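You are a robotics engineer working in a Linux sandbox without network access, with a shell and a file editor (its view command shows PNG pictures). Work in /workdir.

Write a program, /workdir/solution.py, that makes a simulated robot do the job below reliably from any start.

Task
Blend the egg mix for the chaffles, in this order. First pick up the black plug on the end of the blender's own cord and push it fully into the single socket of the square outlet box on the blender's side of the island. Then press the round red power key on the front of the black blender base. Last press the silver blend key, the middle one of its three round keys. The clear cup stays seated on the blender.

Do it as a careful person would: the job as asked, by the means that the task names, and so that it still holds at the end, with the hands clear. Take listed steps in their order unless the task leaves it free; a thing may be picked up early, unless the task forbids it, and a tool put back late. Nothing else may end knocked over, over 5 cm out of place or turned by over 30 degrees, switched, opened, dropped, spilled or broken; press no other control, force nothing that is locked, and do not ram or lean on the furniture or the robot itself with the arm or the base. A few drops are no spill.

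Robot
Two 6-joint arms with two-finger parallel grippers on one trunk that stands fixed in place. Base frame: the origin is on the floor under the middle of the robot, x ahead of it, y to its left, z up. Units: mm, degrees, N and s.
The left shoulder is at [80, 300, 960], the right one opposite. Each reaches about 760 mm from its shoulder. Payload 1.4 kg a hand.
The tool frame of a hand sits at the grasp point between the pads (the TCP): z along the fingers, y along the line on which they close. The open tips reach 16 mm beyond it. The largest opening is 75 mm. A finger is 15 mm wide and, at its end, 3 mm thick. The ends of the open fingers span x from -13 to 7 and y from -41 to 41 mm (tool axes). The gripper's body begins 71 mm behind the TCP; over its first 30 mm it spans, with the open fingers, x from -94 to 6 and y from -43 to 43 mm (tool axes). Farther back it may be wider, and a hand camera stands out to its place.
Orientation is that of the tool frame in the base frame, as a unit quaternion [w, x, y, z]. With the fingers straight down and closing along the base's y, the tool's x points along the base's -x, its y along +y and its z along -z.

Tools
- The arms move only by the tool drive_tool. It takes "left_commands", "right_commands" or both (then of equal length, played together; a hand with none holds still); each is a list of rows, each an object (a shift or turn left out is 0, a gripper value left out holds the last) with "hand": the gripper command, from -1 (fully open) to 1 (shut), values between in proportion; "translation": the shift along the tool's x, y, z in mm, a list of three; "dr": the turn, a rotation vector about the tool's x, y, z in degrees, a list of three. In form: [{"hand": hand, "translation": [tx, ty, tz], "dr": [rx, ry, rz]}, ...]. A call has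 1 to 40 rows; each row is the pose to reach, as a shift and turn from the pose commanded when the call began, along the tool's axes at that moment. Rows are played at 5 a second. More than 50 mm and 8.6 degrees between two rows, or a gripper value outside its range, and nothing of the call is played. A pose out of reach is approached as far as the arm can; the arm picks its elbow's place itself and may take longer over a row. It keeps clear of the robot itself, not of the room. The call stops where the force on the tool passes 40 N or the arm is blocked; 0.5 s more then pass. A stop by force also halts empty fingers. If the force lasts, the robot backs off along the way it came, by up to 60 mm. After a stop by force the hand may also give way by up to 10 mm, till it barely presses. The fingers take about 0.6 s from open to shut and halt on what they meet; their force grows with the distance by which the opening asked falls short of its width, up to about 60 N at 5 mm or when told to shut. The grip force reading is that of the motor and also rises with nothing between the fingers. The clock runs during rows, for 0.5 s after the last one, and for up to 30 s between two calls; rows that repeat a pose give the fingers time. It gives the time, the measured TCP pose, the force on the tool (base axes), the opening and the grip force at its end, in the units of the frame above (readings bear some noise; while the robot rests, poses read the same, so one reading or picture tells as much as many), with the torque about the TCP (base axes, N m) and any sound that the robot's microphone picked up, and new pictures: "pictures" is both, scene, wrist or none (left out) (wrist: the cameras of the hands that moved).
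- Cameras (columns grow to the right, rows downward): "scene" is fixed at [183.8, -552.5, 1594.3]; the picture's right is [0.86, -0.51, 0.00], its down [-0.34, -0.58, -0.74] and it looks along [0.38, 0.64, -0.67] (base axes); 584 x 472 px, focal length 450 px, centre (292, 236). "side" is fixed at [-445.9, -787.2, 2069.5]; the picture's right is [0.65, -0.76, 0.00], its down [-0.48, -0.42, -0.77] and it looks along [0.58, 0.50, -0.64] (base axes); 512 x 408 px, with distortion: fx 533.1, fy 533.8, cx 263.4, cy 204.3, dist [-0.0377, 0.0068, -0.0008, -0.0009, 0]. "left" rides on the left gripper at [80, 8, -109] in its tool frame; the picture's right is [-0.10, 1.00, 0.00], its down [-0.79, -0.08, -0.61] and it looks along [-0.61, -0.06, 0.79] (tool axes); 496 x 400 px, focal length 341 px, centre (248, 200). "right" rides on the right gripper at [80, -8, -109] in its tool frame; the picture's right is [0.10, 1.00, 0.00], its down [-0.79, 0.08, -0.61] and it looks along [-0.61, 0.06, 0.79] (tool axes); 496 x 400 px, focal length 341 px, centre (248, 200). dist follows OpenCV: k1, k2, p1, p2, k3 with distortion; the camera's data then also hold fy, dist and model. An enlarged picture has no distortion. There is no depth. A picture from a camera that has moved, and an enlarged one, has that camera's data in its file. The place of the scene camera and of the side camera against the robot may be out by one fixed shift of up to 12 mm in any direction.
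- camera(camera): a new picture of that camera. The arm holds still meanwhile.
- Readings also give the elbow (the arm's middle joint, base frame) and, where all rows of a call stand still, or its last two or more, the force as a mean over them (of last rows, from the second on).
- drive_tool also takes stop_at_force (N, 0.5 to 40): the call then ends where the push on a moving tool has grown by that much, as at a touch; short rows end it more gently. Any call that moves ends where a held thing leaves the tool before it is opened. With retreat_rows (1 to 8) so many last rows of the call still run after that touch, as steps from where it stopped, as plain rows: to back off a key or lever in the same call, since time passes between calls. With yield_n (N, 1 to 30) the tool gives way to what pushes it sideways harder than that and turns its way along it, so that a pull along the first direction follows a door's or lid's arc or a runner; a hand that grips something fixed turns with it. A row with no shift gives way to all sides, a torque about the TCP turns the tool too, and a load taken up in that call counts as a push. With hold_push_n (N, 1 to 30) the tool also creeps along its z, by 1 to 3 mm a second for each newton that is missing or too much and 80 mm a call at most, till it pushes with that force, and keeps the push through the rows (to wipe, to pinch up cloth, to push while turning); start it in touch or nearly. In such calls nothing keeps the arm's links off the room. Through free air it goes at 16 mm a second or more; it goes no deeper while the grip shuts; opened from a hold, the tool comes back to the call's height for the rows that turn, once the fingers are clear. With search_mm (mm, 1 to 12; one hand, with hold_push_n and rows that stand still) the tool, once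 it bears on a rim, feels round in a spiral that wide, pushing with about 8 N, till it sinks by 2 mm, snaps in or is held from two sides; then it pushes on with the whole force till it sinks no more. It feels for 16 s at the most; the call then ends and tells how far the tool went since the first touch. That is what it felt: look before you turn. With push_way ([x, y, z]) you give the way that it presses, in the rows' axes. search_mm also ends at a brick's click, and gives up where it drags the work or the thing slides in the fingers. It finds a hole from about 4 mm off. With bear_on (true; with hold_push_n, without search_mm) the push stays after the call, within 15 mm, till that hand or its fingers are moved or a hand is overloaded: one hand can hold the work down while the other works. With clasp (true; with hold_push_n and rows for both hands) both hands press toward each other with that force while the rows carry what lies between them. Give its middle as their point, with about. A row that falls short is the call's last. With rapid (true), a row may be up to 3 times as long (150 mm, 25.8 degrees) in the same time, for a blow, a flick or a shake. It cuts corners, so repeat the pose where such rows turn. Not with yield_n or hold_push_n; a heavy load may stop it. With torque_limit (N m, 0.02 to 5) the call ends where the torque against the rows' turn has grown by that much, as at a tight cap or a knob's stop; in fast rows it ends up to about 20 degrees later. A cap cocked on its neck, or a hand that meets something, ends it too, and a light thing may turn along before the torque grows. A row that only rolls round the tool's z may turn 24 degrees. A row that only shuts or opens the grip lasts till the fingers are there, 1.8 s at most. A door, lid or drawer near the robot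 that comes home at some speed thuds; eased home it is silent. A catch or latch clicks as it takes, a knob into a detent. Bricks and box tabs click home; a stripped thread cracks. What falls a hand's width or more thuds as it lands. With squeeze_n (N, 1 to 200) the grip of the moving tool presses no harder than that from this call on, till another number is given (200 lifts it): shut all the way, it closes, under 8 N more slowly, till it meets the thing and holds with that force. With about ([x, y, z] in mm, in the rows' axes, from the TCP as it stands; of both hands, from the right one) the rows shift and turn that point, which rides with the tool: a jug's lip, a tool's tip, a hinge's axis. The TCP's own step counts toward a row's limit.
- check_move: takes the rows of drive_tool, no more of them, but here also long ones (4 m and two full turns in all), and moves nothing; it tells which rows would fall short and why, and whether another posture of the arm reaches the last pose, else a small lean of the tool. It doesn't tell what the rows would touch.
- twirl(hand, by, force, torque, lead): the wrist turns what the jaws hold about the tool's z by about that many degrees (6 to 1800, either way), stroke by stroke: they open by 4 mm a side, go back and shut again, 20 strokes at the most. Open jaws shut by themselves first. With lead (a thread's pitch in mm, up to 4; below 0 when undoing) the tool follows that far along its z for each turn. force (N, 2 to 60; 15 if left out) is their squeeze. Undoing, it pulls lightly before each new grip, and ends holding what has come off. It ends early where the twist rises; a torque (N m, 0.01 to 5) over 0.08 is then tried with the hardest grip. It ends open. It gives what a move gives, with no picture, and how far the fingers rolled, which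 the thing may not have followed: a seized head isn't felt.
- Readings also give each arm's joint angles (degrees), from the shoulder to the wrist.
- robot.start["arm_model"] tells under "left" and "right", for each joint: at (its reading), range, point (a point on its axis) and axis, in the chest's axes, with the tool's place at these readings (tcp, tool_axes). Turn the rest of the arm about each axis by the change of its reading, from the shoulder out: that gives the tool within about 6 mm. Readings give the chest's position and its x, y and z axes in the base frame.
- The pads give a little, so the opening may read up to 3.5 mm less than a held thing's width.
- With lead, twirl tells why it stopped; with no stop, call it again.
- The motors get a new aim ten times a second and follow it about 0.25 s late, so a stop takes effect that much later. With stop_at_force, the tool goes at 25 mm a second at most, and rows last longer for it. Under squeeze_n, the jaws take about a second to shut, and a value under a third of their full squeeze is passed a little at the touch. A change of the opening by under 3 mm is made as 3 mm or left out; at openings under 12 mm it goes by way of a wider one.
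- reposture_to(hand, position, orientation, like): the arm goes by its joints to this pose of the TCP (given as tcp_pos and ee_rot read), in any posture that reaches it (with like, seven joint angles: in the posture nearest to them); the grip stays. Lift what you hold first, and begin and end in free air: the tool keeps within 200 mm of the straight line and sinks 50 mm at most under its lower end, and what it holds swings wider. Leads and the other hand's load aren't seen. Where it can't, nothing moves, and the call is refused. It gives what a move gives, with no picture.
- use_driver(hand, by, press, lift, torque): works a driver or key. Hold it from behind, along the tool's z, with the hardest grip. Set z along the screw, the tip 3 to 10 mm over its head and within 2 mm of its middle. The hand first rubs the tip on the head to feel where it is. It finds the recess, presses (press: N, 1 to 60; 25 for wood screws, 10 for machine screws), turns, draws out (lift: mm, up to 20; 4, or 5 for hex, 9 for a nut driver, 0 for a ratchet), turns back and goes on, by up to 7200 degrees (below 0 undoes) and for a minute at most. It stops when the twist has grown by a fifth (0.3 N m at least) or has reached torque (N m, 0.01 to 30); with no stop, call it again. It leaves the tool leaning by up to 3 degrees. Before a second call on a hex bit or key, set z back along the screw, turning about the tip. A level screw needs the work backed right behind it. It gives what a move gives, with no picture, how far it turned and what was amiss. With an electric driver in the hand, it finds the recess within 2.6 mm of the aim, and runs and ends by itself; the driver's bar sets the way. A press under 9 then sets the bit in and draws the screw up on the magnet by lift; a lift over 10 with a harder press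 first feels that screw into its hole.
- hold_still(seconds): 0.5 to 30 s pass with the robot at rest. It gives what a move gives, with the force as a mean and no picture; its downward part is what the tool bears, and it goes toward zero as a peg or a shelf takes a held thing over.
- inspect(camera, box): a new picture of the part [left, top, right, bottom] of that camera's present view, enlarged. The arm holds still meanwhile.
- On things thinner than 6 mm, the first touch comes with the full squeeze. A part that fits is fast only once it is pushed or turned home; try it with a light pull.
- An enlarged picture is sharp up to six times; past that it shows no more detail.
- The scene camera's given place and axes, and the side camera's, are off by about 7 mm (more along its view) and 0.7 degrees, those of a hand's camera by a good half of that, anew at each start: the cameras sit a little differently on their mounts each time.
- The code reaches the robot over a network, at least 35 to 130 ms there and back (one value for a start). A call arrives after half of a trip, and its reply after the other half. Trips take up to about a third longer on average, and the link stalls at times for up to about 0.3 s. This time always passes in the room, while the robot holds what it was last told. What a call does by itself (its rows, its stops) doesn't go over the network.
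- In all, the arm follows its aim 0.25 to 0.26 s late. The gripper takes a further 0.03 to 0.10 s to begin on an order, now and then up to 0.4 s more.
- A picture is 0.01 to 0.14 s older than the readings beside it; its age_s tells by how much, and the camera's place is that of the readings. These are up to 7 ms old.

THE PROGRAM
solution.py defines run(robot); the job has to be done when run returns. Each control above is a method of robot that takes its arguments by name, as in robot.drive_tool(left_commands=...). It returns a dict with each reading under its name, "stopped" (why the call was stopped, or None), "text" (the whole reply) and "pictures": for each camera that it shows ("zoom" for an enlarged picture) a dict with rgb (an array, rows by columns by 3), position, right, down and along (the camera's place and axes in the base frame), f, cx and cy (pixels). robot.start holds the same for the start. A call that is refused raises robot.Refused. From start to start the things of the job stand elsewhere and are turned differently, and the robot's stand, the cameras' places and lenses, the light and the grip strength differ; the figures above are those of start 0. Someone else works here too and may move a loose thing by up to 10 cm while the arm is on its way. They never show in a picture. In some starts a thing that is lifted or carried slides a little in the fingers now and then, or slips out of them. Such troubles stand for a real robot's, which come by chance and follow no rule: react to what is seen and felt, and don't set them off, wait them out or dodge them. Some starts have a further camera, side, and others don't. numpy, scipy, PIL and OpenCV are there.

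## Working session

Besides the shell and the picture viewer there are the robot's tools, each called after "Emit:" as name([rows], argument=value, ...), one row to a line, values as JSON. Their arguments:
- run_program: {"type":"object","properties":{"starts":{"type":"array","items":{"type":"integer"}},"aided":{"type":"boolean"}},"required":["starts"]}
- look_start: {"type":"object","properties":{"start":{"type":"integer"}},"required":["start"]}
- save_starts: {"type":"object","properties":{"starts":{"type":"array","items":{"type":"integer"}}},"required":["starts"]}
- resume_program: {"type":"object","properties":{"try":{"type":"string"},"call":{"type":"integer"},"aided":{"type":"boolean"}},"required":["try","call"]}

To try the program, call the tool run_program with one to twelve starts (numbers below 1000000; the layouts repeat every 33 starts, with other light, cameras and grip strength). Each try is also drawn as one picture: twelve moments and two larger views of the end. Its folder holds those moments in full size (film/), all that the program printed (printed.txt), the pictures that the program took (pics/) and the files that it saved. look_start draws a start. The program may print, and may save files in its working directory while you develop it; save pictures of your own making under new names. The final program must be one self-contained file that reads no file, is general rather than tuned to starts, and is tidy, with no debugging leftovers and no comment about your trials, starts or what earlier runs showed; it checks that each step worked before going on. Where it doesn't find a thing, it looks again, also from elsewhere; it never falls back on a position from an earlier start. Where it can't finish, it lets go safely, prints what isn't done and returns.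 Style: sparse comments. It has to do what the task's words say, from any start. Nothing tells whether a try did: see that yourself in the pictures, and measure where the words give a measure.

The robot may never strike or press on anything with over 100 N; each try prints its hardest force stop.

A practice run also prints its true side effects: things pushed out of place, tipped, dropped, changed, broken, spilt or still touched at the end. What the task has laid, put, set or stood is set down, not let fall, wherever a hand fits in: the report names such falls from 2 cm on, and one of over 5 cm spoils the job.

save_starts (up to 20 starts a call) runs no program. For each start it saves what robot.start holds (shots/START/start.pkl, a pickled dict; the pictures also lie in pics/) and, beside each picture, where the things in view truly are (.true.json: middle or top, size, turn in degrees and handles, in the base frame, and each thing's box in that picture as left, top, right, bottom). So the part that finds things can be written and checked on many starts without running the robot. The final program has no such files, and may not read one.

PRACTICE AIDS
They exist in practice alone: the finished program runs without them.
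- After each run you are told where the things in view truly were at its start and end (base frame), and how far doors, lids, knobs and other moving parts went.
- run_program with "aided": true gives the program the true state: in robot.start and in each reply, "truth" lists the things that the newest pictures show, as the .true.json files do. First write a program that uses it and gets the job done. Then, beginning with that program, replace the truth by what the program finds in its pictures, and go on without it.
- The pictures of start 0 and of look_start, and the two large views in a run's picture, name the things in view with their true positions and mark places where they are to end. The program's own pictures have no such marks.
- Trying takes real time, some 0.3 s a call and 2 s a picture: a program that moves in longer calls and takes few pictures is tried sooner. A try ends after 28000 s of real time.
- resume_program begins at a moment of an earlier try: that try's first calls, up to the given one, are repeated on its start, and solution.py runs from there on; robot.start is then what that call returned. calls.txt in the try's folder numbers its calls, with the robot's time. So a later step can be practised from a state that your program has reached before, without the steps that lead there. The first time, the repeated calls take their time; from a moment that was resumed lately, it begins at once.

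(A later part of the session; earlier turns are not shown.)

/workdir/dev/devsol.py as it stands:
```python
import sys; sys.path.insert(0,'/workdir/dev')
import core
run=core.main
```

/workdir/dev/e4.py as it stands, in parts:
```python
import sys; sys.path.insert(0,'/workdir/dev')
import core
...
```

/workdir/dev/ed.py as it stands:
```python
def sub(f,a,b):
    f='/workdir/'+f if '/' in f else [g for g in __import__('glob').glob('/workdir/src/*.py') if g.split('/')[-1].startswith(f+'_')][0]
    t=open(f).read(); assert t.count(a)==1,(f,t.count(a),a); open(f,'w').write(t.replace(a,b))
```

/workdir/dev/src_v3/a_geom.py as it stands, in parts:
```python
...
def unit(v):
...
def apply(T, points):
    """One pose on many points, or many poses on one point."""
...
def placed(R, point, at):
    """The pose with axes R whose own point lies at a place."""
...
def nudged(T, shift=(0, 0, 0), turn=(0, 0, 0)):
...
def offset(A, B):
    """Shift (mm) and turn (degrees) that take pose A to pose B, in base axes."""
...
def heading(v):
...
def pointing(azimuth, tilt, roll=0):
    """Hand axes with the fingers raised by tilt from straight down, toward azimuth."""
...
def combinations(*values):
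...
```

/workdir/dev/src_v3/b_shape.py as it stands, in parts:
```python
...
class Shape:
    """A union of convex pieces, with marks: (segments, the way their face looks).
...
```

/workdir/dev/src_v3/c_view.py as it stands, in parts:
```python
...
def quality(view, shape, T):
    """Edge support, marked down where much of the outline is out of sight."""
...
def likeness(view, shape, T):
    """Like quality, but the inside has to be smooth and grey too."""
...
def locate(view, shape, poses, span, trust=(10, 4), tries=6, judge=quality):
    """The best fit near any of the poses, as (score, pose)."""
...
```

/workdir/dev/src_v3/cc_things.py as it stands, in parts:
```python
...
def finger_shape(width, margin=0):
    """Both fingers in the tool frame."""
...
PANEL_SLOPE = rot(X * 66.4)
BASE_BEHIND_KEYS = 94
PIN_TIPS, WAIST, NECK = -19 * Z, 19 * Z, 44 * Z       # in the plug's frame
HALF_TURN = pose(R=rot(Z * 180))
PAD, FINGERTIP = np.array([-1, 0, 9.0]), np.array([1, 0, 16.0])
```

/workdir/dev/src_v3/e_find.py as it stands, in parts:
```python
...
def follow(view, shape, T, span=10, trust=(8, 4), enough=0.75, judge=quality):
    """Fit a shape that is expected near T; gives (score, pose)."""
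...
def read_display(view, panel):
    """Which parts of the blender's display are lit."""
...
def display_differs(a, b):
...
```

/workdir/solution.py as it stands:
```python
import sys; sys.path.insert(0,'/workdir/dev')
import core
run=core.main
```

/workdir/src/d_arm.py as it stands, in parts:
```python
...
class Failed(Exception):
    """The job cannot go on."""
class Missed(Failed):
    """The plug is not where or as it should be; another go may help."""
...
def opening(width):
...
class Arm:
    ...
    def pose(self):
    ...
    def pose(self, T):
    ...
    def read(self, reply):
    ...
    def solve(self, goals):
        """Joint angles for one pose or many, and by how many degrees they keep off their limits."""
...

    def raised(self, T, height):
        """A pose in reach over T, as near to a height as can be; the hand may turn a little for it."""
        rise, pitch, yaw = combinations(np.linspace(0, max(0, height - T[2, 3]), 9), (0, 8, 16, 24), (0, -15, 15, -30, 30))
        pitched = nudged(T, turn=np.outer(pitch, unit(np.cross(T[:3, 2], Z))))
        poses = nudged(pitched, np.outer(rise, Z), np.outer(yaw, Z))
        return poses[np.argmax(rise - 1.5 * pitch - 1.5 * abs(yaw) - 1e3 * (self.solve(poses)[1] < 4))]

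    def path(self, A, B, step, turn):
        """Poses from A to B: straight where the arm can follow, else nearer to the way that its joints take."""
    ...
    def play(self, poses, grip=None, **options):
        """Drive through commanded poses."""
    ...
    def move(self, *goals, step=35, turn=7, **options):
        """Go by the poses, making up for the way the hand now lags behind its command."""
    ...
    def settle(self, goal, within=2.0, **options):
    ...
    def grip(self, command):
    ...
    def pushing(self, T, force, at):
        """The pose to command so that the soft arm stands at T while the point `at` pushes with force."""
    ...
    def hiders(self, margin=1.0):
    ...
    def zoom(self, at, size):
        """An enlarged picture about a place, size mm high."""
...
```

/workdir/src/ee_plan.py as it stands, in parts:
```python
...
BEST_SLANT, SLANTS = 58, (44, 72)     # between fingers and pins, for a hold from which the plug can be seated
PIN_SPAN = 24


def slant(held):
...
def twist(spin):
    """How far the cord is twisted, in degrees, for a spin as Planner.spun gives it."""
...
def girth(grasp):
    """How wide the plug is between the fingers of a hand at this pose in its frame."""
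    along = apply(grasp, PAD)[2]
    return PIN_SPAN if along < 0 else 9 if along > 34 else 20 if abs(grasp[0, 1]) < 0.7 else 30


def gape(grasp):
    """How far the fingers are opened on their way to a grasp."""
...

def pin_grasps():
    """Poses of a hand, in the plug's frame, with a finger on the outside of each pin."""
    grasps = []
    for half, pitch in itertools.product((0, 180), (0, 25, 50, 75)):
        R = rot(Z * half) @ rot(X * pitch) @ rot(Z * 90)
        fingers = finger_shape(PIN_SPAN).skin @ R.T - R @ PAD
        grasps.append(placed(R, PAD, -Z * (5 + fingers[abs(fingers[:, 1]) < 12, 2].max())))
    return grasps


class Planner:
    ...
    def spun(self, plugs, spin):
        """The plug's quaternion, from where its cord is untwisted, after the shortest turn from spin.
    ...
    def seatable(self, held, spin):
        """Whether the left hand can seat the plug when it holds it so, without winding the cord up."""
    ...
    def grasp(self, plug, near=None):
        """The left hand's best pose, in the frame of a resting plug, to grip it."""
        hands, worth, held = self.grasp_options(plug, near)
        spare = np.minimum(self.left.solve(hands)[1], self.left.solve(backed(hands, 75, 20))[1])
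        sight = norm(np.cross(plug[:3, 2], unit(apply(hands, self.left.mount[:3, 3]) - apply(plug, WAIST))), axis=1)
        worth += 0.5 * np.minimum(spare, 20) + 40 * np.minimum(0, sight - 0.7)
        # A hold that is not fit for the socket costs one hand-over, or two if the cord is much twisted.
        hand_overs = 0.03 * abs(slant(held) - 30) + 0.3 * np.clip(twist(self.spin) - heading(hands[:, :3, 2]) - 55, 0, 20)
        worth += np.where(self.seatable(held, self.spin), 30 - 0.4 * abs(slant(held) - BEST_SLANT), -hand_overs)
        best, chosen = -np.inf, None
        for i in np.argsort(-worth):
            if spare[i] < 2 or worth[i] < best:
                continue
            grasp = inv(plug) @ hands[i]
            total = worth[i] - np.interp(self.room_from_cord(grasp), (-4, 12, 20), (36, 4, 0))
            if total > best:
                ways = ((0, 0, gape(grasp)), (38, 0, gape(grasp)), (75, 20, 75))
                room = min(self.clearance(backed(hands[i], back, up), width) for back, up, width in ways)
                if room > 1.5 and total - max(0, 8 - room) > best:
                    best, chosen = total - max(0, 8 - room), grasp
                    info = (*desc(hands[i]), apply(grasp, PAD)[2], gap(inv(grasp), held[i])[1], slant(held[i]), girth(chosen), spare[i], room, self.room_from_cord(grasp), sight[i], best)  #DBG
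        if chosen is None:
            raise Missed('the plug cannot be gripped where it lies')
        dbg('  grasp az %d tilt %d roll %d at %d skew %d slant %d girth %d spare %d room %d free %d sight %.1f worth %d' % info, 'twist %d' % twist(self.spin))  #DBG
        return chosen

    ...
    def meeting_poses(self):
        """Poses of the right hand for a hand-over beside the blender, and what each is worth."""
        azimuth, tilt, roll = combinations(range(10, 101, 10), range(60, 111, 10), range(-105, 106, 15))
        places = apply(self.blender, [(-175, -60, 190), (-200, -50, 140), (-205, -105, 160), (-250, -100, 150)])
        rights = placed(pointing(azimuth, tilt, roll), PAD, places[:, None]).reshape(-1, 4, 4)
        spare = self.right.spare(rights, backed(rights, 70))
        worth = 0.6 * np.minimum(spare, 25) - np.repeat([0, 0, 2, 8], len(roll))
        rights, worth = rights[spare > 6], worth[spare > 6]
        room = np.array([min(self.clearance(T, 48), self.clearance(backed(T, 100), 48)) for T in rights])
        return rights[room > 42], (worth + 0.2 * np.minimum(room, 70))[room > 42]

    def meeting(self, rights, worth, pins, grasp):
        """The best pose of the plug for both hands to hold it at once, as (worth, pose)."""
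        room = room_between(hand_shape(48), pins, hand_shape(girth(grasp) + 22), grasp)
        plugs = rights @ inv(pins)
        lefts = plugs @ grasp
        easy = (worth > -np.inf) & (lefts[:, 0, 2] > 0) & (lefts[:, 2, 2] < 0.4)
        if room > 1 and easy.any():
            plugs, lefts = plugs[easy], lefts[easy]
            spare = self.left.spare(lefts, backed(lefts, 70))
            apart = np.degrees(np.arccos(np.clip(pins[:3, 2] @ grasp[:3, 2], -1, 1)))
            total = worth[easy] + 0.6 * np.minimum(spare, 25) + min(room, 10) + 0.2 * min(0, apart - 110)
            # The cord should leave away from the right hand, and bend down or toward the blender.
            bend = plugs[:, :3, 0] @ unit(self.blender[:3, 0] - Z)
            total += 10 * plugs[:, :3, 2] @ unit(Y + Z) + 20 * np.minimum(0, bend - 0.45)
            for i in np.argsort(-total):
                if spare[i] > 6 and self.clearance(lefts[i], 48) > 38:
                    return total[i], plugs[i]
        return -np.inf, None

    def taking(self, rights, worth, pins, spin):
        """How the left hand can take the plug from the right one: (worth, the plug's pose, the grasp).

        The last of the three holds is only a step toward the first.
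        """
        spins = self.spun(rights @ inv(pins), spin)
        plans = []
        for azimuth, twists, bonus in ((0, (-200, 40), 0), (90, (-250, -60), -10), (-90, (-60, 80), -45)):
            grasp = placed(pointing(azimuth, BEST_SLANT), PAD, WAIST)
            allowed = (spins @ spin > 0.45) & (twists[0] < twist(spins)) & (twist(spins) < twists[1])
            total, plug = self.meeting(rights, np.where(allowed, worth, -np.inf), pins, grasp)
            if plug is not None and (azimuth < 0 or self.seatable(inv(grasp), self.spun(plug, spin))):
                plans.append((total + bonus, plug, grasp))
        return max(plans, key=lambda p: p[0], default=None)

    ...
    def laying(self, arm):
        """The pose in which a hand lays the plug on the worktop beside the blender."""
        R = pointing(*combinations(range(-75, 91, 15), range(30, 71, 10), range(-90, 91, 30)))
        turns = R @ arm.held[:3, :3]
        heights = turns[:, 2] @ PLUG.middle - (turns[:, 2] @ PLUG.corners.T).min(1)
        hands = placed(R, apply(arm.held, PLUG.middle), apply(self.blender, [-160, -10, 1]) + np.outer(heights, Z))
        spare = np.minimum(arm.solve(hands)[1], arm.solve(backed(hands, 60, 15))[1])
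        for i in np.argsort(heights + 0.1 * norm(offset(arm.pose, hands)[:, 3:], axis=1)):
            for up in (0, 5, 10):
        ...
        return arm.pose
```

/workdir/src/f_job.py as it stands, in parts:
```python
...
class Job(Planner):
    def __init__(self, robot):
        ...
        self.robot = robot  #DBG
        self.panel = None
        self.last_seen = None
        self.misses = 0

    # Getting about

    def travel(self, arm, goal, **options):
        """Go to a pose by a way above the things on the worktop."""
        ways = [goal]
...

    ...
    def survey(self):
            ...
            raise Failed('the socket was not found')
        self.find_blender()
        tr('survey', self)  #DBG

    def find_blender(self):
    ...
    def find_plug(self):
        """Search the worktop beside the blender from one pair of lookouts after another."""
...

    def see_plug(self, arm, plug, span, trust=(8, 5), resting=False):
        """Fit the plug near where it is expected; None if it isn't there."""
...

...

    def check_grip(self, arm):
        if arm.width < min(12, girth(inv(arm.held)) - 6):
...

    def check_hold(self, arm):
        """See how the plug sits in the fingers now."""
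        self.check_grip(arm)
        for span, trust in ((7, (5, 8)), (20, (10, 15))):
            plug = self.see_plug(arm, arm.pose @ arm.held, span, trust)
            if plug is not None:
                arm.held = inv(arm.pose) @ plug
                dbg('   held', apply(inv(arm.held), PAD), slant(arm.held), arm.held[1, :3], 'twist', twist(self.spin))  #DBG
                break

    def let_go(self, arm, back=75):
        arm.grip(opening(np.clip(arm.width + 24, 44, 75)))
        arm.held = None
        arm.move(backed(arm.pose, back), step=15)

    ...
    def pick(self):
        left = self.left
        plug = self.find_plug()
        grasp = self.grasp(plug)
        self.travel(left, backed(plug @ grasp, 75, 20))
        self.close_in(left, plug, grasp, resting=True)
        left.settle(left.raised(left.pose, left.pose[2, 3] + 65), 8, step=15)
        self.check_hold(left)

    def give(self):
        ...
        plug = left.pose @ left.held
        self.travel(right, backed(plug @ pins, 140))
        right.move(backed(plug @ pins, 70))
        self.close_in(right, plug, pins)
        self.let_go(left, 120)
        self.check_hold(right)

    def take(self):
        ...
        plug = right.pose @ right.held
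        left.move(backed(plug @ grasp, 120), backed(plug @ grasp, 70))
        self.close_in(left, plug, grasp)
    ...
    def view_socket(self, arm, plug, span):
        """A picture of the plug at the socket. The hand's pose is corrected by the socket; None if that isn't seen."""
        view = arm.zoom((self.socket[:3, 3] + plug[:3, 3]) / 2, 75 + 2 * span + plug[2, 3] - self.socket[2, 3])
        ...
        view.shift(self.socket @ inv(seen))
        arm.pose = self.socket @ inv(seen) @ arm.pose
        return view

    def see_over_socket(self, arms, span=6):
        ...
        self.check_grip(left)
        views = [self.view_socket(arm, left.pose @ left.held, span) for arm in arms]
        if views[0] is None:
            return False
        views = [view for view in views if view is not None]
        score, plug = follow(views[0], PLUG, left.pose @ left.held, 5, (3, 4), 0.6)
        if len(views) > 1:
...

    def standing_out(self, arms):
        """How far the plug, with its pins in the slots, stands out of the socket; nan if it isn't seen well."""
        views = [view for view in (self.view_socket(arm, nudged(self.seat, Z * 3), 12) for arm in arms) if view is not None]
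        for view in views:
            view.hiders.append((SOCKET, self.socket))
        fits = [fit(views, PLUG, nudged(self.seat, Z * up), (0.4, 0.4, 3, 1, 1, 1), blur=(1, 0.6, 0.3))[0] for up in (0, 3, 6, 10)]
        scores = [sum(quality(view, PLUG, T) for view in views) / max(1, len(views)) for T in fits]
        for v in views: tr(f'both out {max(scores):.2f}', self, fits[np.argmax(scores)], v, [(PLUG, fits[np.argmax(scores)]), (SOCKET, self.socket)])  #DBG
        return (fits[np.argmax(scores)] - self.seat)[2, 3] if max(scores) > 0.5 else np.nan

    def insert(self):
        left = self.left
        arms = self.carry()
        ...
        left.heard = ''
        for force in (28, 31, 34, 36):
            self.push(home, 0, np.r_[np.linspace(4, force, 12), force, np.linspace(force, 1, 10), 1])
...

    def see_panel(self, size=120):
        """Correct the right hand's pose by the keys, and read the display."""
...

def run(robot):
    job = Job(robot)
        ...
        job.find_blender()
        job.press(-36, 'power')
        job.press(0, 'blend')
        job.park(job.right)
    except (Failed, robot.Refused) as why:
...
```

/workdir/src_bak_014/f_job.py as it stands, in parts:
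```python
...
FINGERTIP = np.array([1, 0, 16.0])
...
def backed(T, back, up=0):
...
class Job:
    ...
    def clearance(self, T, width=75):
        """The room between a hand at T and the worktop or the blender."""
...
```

```bash
cd /workdir; cat > /tmp/p3.py <<'EOF'
import sys,re; sys.path.insert(0,'/workdir/dev')
from ed import sub
def between(f,a,b,new):
    f='/workdir/src/'+f; t=open(f).read(); i=t.index(a); j=t.index(b,i); open(f,'w').write(t[:i]+new+t[j:])
# planner
sub('ee',"PIN_SPAN = 24\n","PIN_SPAN = 24\nSTAND_OFF = pose([35, 0, -62])        # back along the camera's line of sight\n")
sub('ee',"self.right.spare(rights, backed(rights, 70))","self.right.spare(rights, rights @ STAND_OFF)")
sub('ee',"min(self.clearance(T, 48), self.clearance(backed(T, 100), 48)) for T in rights","min(self.clearance(T, 48), self.clearance(T @ STAND_OFF) + 10) for T in rights")
sub('ee',"self.left.spare(lefts, backed(lefts, 70))","self.left.spare(lefts, lefts @ STAND_OFF, backed(lefts, 70))")
sub('ee',"(90, (-250, -60), -10)","(90, (-250, -60), -14)")
sub('ee',"""        spare = np.minimum(self.left.solve(hands)[1], self.left.solve(backed(hands, 75, 20))[1])
        sight = norm(np.cross(plug[:3, 2], unit(apply(hands, self.left.mount[:3, 3]) - apply(plug, WAIST))), axis=1)
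        worth += 0.5 * np.minimum(spare, 20) + 40 * np.minimum(0, sight - 0.7)
""","""        spare = self.left.spare(hands, first_look(plug, hands))
        sight = self.left.sight(inv(plug) @ hands)
        worth += 0.5 * np.minimum(spare, 20) + 40 * np.minimum(0, sight - 0.7)
        worth -= 30 * ~self.left.frames(backed(hands, 38), plug[:3, 3]) + 20 * ((sight < 0.6) & (girth(inv(held)) < 15))
""")
sub('ee',"""                ways = ((0, 0, gape(grasp)), (38, 0, gape(grasp)), (75, 20, 75))
                room = min(self.clearance(backed(hands[i], back, up), width) for back, up, width in ways)
""","""                room = min(self.clearance(hands[i], gape(grasp)), self.clearance(first_look(plug, hands[i])))
""")
sub('ee',"""    along = apply(grasp, PAD)[2]
    return PIN_SPAN if along < 0 else 9 if along > 34 else 20 if abs(grasp[0, 1]) < 0.7 else 30
""","""    along = apply(grasp, PAD)[..., 2]
    return np.select([along < 0, along > 34, abs(grasp[..., 0, 1]) < 0.7], [PIN_SPAN, 9, 20], 30)[()]
""")
sub('ee',"def pin_grasps():",'''def first_look(plug, hand):
    """Where a hand stops on its way to a resting plug."""
    return backed(placed(hand[..., :3, :3], PAD, apply(plug, WAIST)), 75, 20)


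def pin_grasps():''')
sub('ee',"spare = np.minimum(arm.solve(hands)[1], arm.solve(backed(hands, 60, 15))[1])","spare = arm.spare(hands, backed(hands, 60, 15))")
sub('d',"    def raised(self, T, height):",'''    def frames(self, T, point):
        """Whether a point is in the camera's picture with the hand at T."""
        seen = apply(inv(T @ self.mount), point)
        return (abs(seen[..., :2]) * self.f < 0.45 * self.size * seen[..., 2:]).all(-1)

    def raised(self, T, height):''')
# job
between('f_job.py',"    def see_plug(self","    def check_grip(self",'''    def fit_plug(self, arm, plug, span, trust, judge):
        """Fit the plug near a pose in a new picture; the other hand's fingers help if they hold it."""
        view = arm.zoom(apply(plug, PLUG.middle), 100 + span)
        other = self.other(arm)
        if other.held is None:
            found = follow(view, PLUG, plug, span, trust, judge=judge)
        else:
            fingers = [apply(inv(other.held), piece) for piece in finger_shape(other.width).pieces[::2]]
            hand = follow(view, Shape(PLUG.pieces + fingers, step=1.0), plug, span, trust)[1] @ inv(other.held)
            view.hiders.append((finger_shape(other.width, 1.5), hand))
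            found = follow(view, PLUG, hand @ other.held, 4, trust)
            if found[0] < 0.8:
                swings = placed(rot(np.outer(range(-32, 33, 8), Y)), PAD, PAD)
                found = max(found, locate(view, PLUG, hand @ swings @ other.held, 8, trust), key=lambda f: f[0])
            if found[0] > 0.8:
                other.held = inv(hand) @ found[1]
        tr(f'see {arm.side} {quality(view, PLUG, found[1]):.2f} {likeness(view, PLUG, found[1]):.2f} off {offset(plug, found[1])}', self, found[1], view)  #DBG
        return found

    def see_plug(self, arm, plug, span, resting):
        """Find the plug near where it is expected; gives (score, pose)."""
        judge, good, least = (likeness, 0.55, 0.42) if resting else (quality, 0.75, 0.62)
        score, seen = self.fit_plug(arm, plug, span, (8, 5), judge)
        if score < good:
            wider = self.fit_plug(arm, plug, 2.2 * span, (12, 10), judge)
            score, seen = wider if wider[0] > score + 0.05 else (score, seen)
        if score < least:
            raise Missed('the plug went out of sight')
        self.last_seen, self.spin = seen[:3, 3], self.spun(seen, self.spin)
        return score, seen

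    # Holding the plug

    def close_in(self, arm, plug, grasp):
        """Bring the open fingers round the plug, looking again at each stage, and grip it."""
        resting = self.other(arm).held is None
        for span, back, leeway in ((25, 38, 1), (10, 14, 1), (6, 0, 1), (5, 0, 1), (5, 0, 1.3), (5, 0, 1.8)):
            score, plug = self.see_plug(arm, plug, span, resting)
            if resting and back:
                lift = pose(Z * np.clip(WORKTOP - apply(plug, PLUG.corners)[:, 2].min(), -12, 12) * (score > 0.55))
                plug, arm.pose = lift @ plug, lift @ arm.pose
                grasp = self.grasp(plug, arm.pose)
                facing = (plug @ grasp)[:3, :3]
            goal = plug @ grasp
            if resting:
                # A plug that leans away from a touch is not chased round.
                goal = placed(facing, PAD, apply(goal, PAD))
                if not back and (gap(goal, plug @ grasp)[1] > 25 or gap(goal, arm.pose)[0] > 28):
                    raise Missed('the plug gives way before the fingers')
                leeway += 0 if self.seatable(inv(grasp), self.spin) else 0.6
            elif arm.spare(goal) < -3 or self.clearance(goal, 48) < 18 or gap(goal, arm.pose)[1] > 28:
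                raise Missed('the plug is held out of reach')
            miss = apply(inv(arm.pose) @ goal, PAD) - PAD
            dbg('   miss', miss)  #DBG
            if (abs(miss) < leeway * np.array([2.5, 3.5, 2.5])).all():
                break
            arm.settle(backed(goal, back), 1.5 + back / 5, step=15, grip=opening(gape(grasp)))
        else:
            raise Missed('the plug gives way before the fingers')
        arm.grip(SHUT)
        tr(f'shut {arm.width}', self)  #DBG
        if abs(arm.width + 0.8 - girth(grasp)) > (5 if girth(grasp) < 15 else 2.2):
            raise Missed('the fingers did not close squarely on the plug')
        held = inv(goal) @ plug
        across = held[:3, np.argmax(abs(held[1, :2]))] if girth(grasp) > 15 else Y
        square = rot(np.degrees(np.cross(across, Y * np.sign(across[1]))))
        arm.held = placed(square @ held[:3, :3], apply(grasp, PAD), PAD)

''')
between('f_job.py',"    def check_hold(self","    def let_go(self",'''    def check_hold(self, arm):
        """See how the plug sits in the fingers now, unless the camera has it end on."""
        self.check_grip(arm)
        for span, trust in ((7, (5, 8)), (20, (10, 15))) if arm.sight(inv(arm.held)) > 0.45 else ():
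            score, plug = self.fit_plug(arm, arm.pose @ arm.held, span, trust, quality)
            slide = apply(inv(arm.pose) @ plug @ inv(arm.held), PAD) - PAD
            if score > 0.68 and abs(slide[1]) < 7 and norm(slide) < 22:
                arm.held = inv(arm.pose) @ plug
                dbg('   held', apply(inv(arm.held), PAD), slant(arm.held), arm.held[1, :3], 'twist', twist(self.spun(plug, self.spin)))  #DBG
                break
        plug = arm.pose @ arm.held
        self.last_seen, self.spin = plug[:3, 3], self.spun(plug, self.spin)

''')
sub('f',"""        left = self.left
        plug = self.find_plug()
        grasp = self.grasp(plug)
        self.travel(left, backed(plug @ grasp, 75, 20))
        self.close_in(left, plug, grasp, resting=True)
""","""        left = self.left
        left.error, self.right.error = self.errors
        plug = self.find_plug()
        grasp = self.grasp(plug)
        self.travel(left, first_look(plug, plug @ grasp))
        self.close_in(left, plug, grasp)
""")
sub('f',"""        self.find_blender()
        tr('survey'""","""        self.find_blender()
        self.errors = self.left.error, self.right.error
        tr('survey'""")
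sub('f',"""        self.panel = None
        self.last_seen = None
""","""        self.panel = self.last_seen = self.errors = None
""")
sub('f',"    # Getting about\n",'''    def other(self, arm):
        return self.right if arm is self.left else self.left

    # Getting about
''')
sub('f',"""        self.travel(right, backed(plug @ pins, 140))
        right.move(backed(plug @ pins, 70))
        self.close_in(right, plug, pins)
""","""        self.travel(right, backed(plug @ pins @ STAND_OFF, 70), grip=OPEN)
        right.move(plug @ pins @ STAND_OFF)
        self.close_in(right, plug, pins)
        right.pose = nudged(right.pose, (left.pose @ left.held - right.pose @ right.held)[:3, 3])
""")
sub('f',"left.move(backed(plug @ grasp, 120), backed(plug @ grasp, 70))","left.move(backed(plug @ grasp @ STAND_OFF, 50), plug @ grasp @ STAND_OFF, grip=OPEN)")
sub('f',"""A picture of the plug at the socket. The hand's pose is corrected by the socket; None if that isn't seen.""","""A picture of the plug at the socket, its camera's pose corrected by the socket; None if that isn't seen.""")
sub('f',"""        arm.pose = self.socket @ inv(seen) @ arm.pose
        return view
""","""        return view
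""")
sub('f',"""        views = [self.view_socket(arm, left.pose @ left.held, span) for arm in arms]
        if views[0] is None:
            return False
        views = [view for view in views if view is not None]
""","""        views = []
        for arm in arms:
            view = self.view_socket(arm, left.pose @ left.held, span)
            if view is not None:
                arm.pose = view.frame @ inv(arm.mount)
                views.append(view)
            if not views:
                return False
""")
between('f_job.py',"    def standing_out(self","    def insert(self",'''    def standing_out(self, arms):
        """How far the plug, with its pins in the slots, stands out of the socket; nan if it isn't seen well."""
        best = 0.5, np.nan
        for view in filter(None, (self.view_socket(arm, nudged(self.seat, Z * 3), 8) for arm in arms)):
            view.hiders.append((SOCKET, self.socket))
            for up in (0, 3, 6, 10):
                plug = fit([view], PLUG, nudged(self.seat, Z * up), (0.4, 0.4, 3, 1, 1, 1), blur=(1, 0.6, 0.3))[0]
                best = max(best, (quality(view, PLUG, plug), (plug - self.seat)[2, 3]))
            tr(f'both out {best[0]:.2f} {best[1]:.1f}', self, plug, view, [(PLUG, plug), (SOCKET, self.socket)])  #DBG
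        return best[1]

''')
sub('f',"for force in (28, 31, 34, 36):","for force in (29, 32, 35, 37):")
between('f_job.py',"    def see_panel(self","def run(robot)",'''    def see_panel(self):
        """Correct the right hand's pose by the keys, and read the display; None if they aren't there."""
        arm = self.right
        for span in (12, 30):
            view = arm.zoom(apply(self.panel, Y * 12), 120 + span)
            score, seen = follow(view, PANEL, self.panel, span, (8, 3))
            tr(f'panel {score:.2f} {offset(self.panel, seen)} {apply(inv(seen) @ arm.pose, FINGERTIP)}', self, None, view if score < 0.7 else None, [(PANEL, seen)])  #DBG
            if score > 0.6:
                arm.pose = self.panel @ inv(seen) @ arm.pose
                return read_display(view, seen)

    def touching(self, key):
        """The right hand's pose with its tips on a key."""
        turn, tilt = combinations((0, -10, 10, -20, -30), (66, 60, 72, 54))
        hands = placed(pointing(heading(-self.panel[:3, 2]) + turn, tilt), FINGERTIP, apply(self.panel, KEYS[key]))
        spare = self.right.spare(backed(hands, -20), backed(hands, 60))
        return hands[np.argmax(np.minimum(spare, 10) - 0.2 * abs(turn) - 0.2 * abs(tilt - 66))]

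    def display(self):
        """Come to rest before the keys and read the display."""
        for _ in range(3):
            rest = backed(self.touching('power'), 75)
            if gap(self.right.pose, rest)[0] > 12:
                self.right.move(rest, grip=SHUT)
            lit = self.see_panel()
            if lit is not None:
                return lit
            self.find_blender()
        raise Failed('the keys went out of sight')

    def tap(self, key, force):
        arm, touch = self.right, self.touching(key)
        arm.move(backed(touch, 30), grip=SHUT)
        for _ in range(4):
            if self.see_panel() is None:
                return
            if norm(apply(inv(backed(touch, 10)) @ arm.pose, FINGERTIP) - FINGERTIP) < 2.5:
                break
            arm.settle(backed(touch, 10))
        start, way = arm.command, touch[:3, 2]
        bottom = backed(start, (arm.pose - touch)[:3, 3] @ way - 2)
        push = [arm.pushing(bottom, way * force * part, apply(touch, FINGERTIP)) for part in (0.33, 0.67, 1, 1)]
        arm.heard = ''  #DBG
        # A slow release lets the key bounce and switch again.
        arm.play(between(start, bottom, 4, 5) + push + [backed(start, 15), backed(start, 50)])
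        tr(f'press {force} {arm.heard}', self)  #DBG

    def press(self, key):
        """Tap a key, gently at first, till the display shows that it took."""
        before = self.display()
        for force in (6, 8, 11, 15):
            self.tap(key, force)
            if display_differs(before, self.display()):
                return
        raise Failed(f'the blender did not answer its {key} key')


''')
sub('f',"""        job.press(-36, 'power')
        job.press(0, 'blend')
""","""        job.press('power')
        job.press('blend')
""")
sub('cc',"BASE_BEHIND_KEYS = 94\n","BASE_BEHIND_KEYS = 94\nKEYS = {'power': -36 * X, 'blend': 0 * X}\n")
EOF
python /tmp/p3.py; cd dev; python t12.py 2>&1 | cut -c1-170
```

```text
calib left 0.94 [-1.6  1.4 -2.6  0.   0.1 -0. ]
calib right 0.96 [-0.4  0.6 -3.6  0.   0.1 -0. ]
== 33 0 hook 169.0 tilt 1.0 30
  grasp az -26 tilt 42 roll 15 at 59 skew 2 slant 40 girth 9 spare 25 room 66 free 13 sight 0.9 worth -14 twist 119
  give L [ -77.   63. -112.] R [70. 90. 60.] cord [ 0.3  0.9 -0. ] hook [-0.5  0.2  0.9] [-254.  -89.  150.] 2 tw 170.0 pitch 0.0 -12.0
  take L [ -66.   65. -107.] R [ 60.  90. -60.] cord [ 0.5  0.9 -0. ] hook [-0.4  0.3 -0.9] [-207.  -93.  160.] 30 tw 40.0
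  give L [-67.  90. -90.] R [30. 90. 90.] cord [ 0.6  0.8 -0. ] hook [-0. -0. -1.] [-176.  -46.  190.] 5 tw 5.0 pitch 25.0 -14.0
  take L [ -82.   64. -134.] R [40. 90. 45.] cord [ 0.5  0.8 -0.3] hook [ 0.5 -0.5 -0.7] [-207.  -92.  156.] 20 tw -34.0
  SEAT -92.0
  1.0s 3.9s
== 35 2 hook 58.0 tilt 6.0 30
  grasp az -30 tilt 58 roll 0 at 18 skew 2 slant 64 girth 30 spare 71 room 16 free 19 sight 1.0 worth 7 twist 9
  give L [-61.  90. -90.] R [30. 90. 90.] cord [ 0.6  0.8 -0. ] hook [-0. -0. -1.] [-176.  -46.  190.] 4 tw 6.0 pitch 25.0 -14.0
  take L [ -72.   64. -134.] R [50. 90. 45.] cord [ 0.4  0.9 -0.3] hook [ 0.5 -0.5 -0.7] [-179.  -47.  186.] 20 tw -23.0
  SEAT -96.0
  0.5s 2.2s
== 36 3 hook -62.0 tilt 5.0 30
  grasp az 26 tilt 58 roll 0 at 18 skew 2 slant 62 girth 30 spare 25 room 17 free 17 sight 1.0 worth 35 twist -110
  SEAT -94.0
  0.5s 0.0s
== 37 4 hook 109.0 tilt 8.0 30
  grasp az 18 tilt 58 roll 0 at 18 skew 5 slant 52 girth 30 spare 42 room 17 free 15 sight 1.0 worth 4 twist 66
  give L [-52.  90. -90.] R [50. 90. 90.] cord [ 0.3  1.  -0. ] hook [-0. -0. -1.] [-212.  -93.  160.] 5 tw 32.0 pitch 25.0 -14.0
  take L [ -72.   64. -134.] R [50. 90. 45.] cord [ 0.4  0.9 -0.3] hook [ 0.5 -0.5 -0.7] [-211.  -93.  156.] 20 tw -17.0
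  SEAT -88.0
  0.6s 2.3s
== 46 13 hook 150.0 tilt 2.0 29
  grasp az -46 tilt 54 roll 0 at 19 skew 16 slant 54 girth 20 spare 22 room 28 free 6 sight 1.0 worth -18 twist 101
  give L [-65.  90. -90.] R [60. 90.  0.] cord [ 0.5  0.9 -0. ] hook [-0.9  0.5  0. ] [-177.  -48.  190.] 2 tw 102.0 pitch 0.0 -12.0
  take L [-53.  77. -98.] R [ 70.  90. -75.] cord [ 0.3  0.9 -0. ] hook [-0.2  0.1 -1. ] [-209.  -94.  160.] 30 tw 37.0
  give L [-47.  90. -90.] R [50. 90. 90.] cord [ 0.3  1.  -0. ] hook [-0. -0. -1.] [-211.  -93.  160.] 6 tw 27.0 pitch 25.0 -14.0
  take L [ -72.   64. -134.] R [50. 90. 45.] cord [ 0.4  0.9 -0.3] hook [ 0.5 -0.5 -0.7] [-210.  -92.  156.] 20 tw -22.0
  SEAT -93.0
  0.7s 4.3s
== 47 14 hook 33.0 tilt 5.0 30
  grasp az 26 tilt 58 roll 0 at 18 skew 8 slant 55 girth 20 spare 28 room 9 free 14 sight 1.0 worth 32 twist -17
  SEAT -96.0
  0.5s 0.0s
== 48 15 hook -146.0 tilt 64.0 30
  grasp az -22 tilt 58 roll -105 at 59 skew 5 slant 30 girth 9 spare 21 room 13 free 13 sight 0.8 worth -11 twist -192
  give L [ -70.   76. -151.] R [90. 80. 30.] cord [ 0.   1.  -0.2] hook [-0.9  0.1  0.5] [-258.  -91.  148.] 1 tw -197.0 pitch 0.0 -12.0
  take L [-62.  90. -90.] R [60. 90. 90.] cord [ 0.5  0.9 -0. ] hook [0. 0. 1.] [-208.  -93.  160.] 30 tw -167.0
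  SEAT -92.0
  1.4s 1.8s
== 50 17 hook -132.0 tilt 67.0 30
  grasp az -14 tilt 58 roll -90 at 59 skew 0 slant 25 girth 9 spare 31 room 14 free 15 sight 0.7 worth -9 twist -177
  give L [ -78.   76. -166.] R [80. 90. 60.] cord [-0.2  1.  -0.2] hook [-0.5  0.1  0.9] [-261.  -92.  147.] 3 tw -151.0 pitch 25.0 -14.0
  take L [-47.  90. -90.] R [50. 90. 90.] cord [ 0.3  1.  -0. ] hook [0. 0. 1.] [-212.  -93.  160.] 30 tw -150.0
  SEAT -91.0
  1.3s 2.0s
== 51 18 hook -53.0 tilt 94.0 29
  grasp az -6 tilt 38 roll 0 at 18 skew 12 slant -57 girth 20 spare 21 room 6 free 21 sight 0.4 worth -15 twist 143
  give L [-69.  52.  35.] R [60. 90. 60.] cord [ 0.1  1.  -0.2] hook [ 0.4 -0.3 -0.9] [-213.  -94.  157.] 3 tw 6.0 pitch 25.0 -14.0
  take L [ -72.   64. -134.] R [50. 90. 45.] cord [ 0.4  0.9 -0.3] hook [ 0.5 -0.5 -0.7] [-210.  -92.  156.] 20 tw -22.0
  SEAT -93.0
  0.6s 2.3s
== 53 20 hook -172.0 tilt 5.0 30
  grasp az -18 tilt 42 roll 0 at 59 skew 4 slant 39 girth 9 spare 21 room 69 free 14 sight 0.8 worth -12 twist 139
  give L [ -77.   66. -115.] R [70. 90. 60.] cord [ 0.3  0.9 -0. ] hook [-0.5  0.2  0.9] [-209.  -94.  160.] 2 tw 171.0 pitch 0.0 -12.0
  take L [ -56.   65. -107.] R [ 70.  90. -60.] cord [ 0.3  0.9 -0. ] hook [-0.5  0.2 -0.9] [-209.  -94.  160.] 30 tw 51.0
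  give L [-62.  90. -90.] R [60. 90. 90.] cord [ 0.5  0.9 -0. ] hook [-0. -0. -1.] [-207.  -93.  160.] 5 tw 11.0 pitch 0.0 -12.0
  take L [-63.  77. -98.] R [60. 90. 15.] cord [ 0.5  0.9 -0. ] hook [ 0.8 -0.5 -0.3] [-177.  -48.  190.] 20 tw -64.0
  SEAT -97.0
  0.9s 4.1s
== 61 28 hook 72.0 tilt 93.0 30
  grasp az -2 tilt 38 roll 15 at 18 skew 26 slant -55 girth 20 spare 18 room 3 free 21 sight 0.4 worth -48 twist 82
  give L [-68.  71.  35.] R [60. 80. 45.] cord [ 0.2  0.9 -0.5] hook [ 0.6 -0.5 -0.7] [-212.  -94.  154.] 4 tw -7.0 pitch 25.0 -14.0
  take L [ -72.   64. -134.] R [50. 90. 45.] cord [ 0.4  0.9 -0.3] hook [ 0.5 -0.5 -0.7] [-210.  -93.  156.] 20 tw -21.0
  SEAT -94.0
  1.0s 2.3s
== 63 30 hook -117.0 tilt 4.0 30
  grasp az -26 tilt 58 roll 0 at 18 skew 0 slant 54 girth 30 spare 66 room 11 free 13 sight 1.0 worth 35 twist -168
  SEAT -94.0
  0.7s 0.0s
```

```bash
cd /workdir; cp dev/devsol.py solution.py
```

```text
(no output)
```

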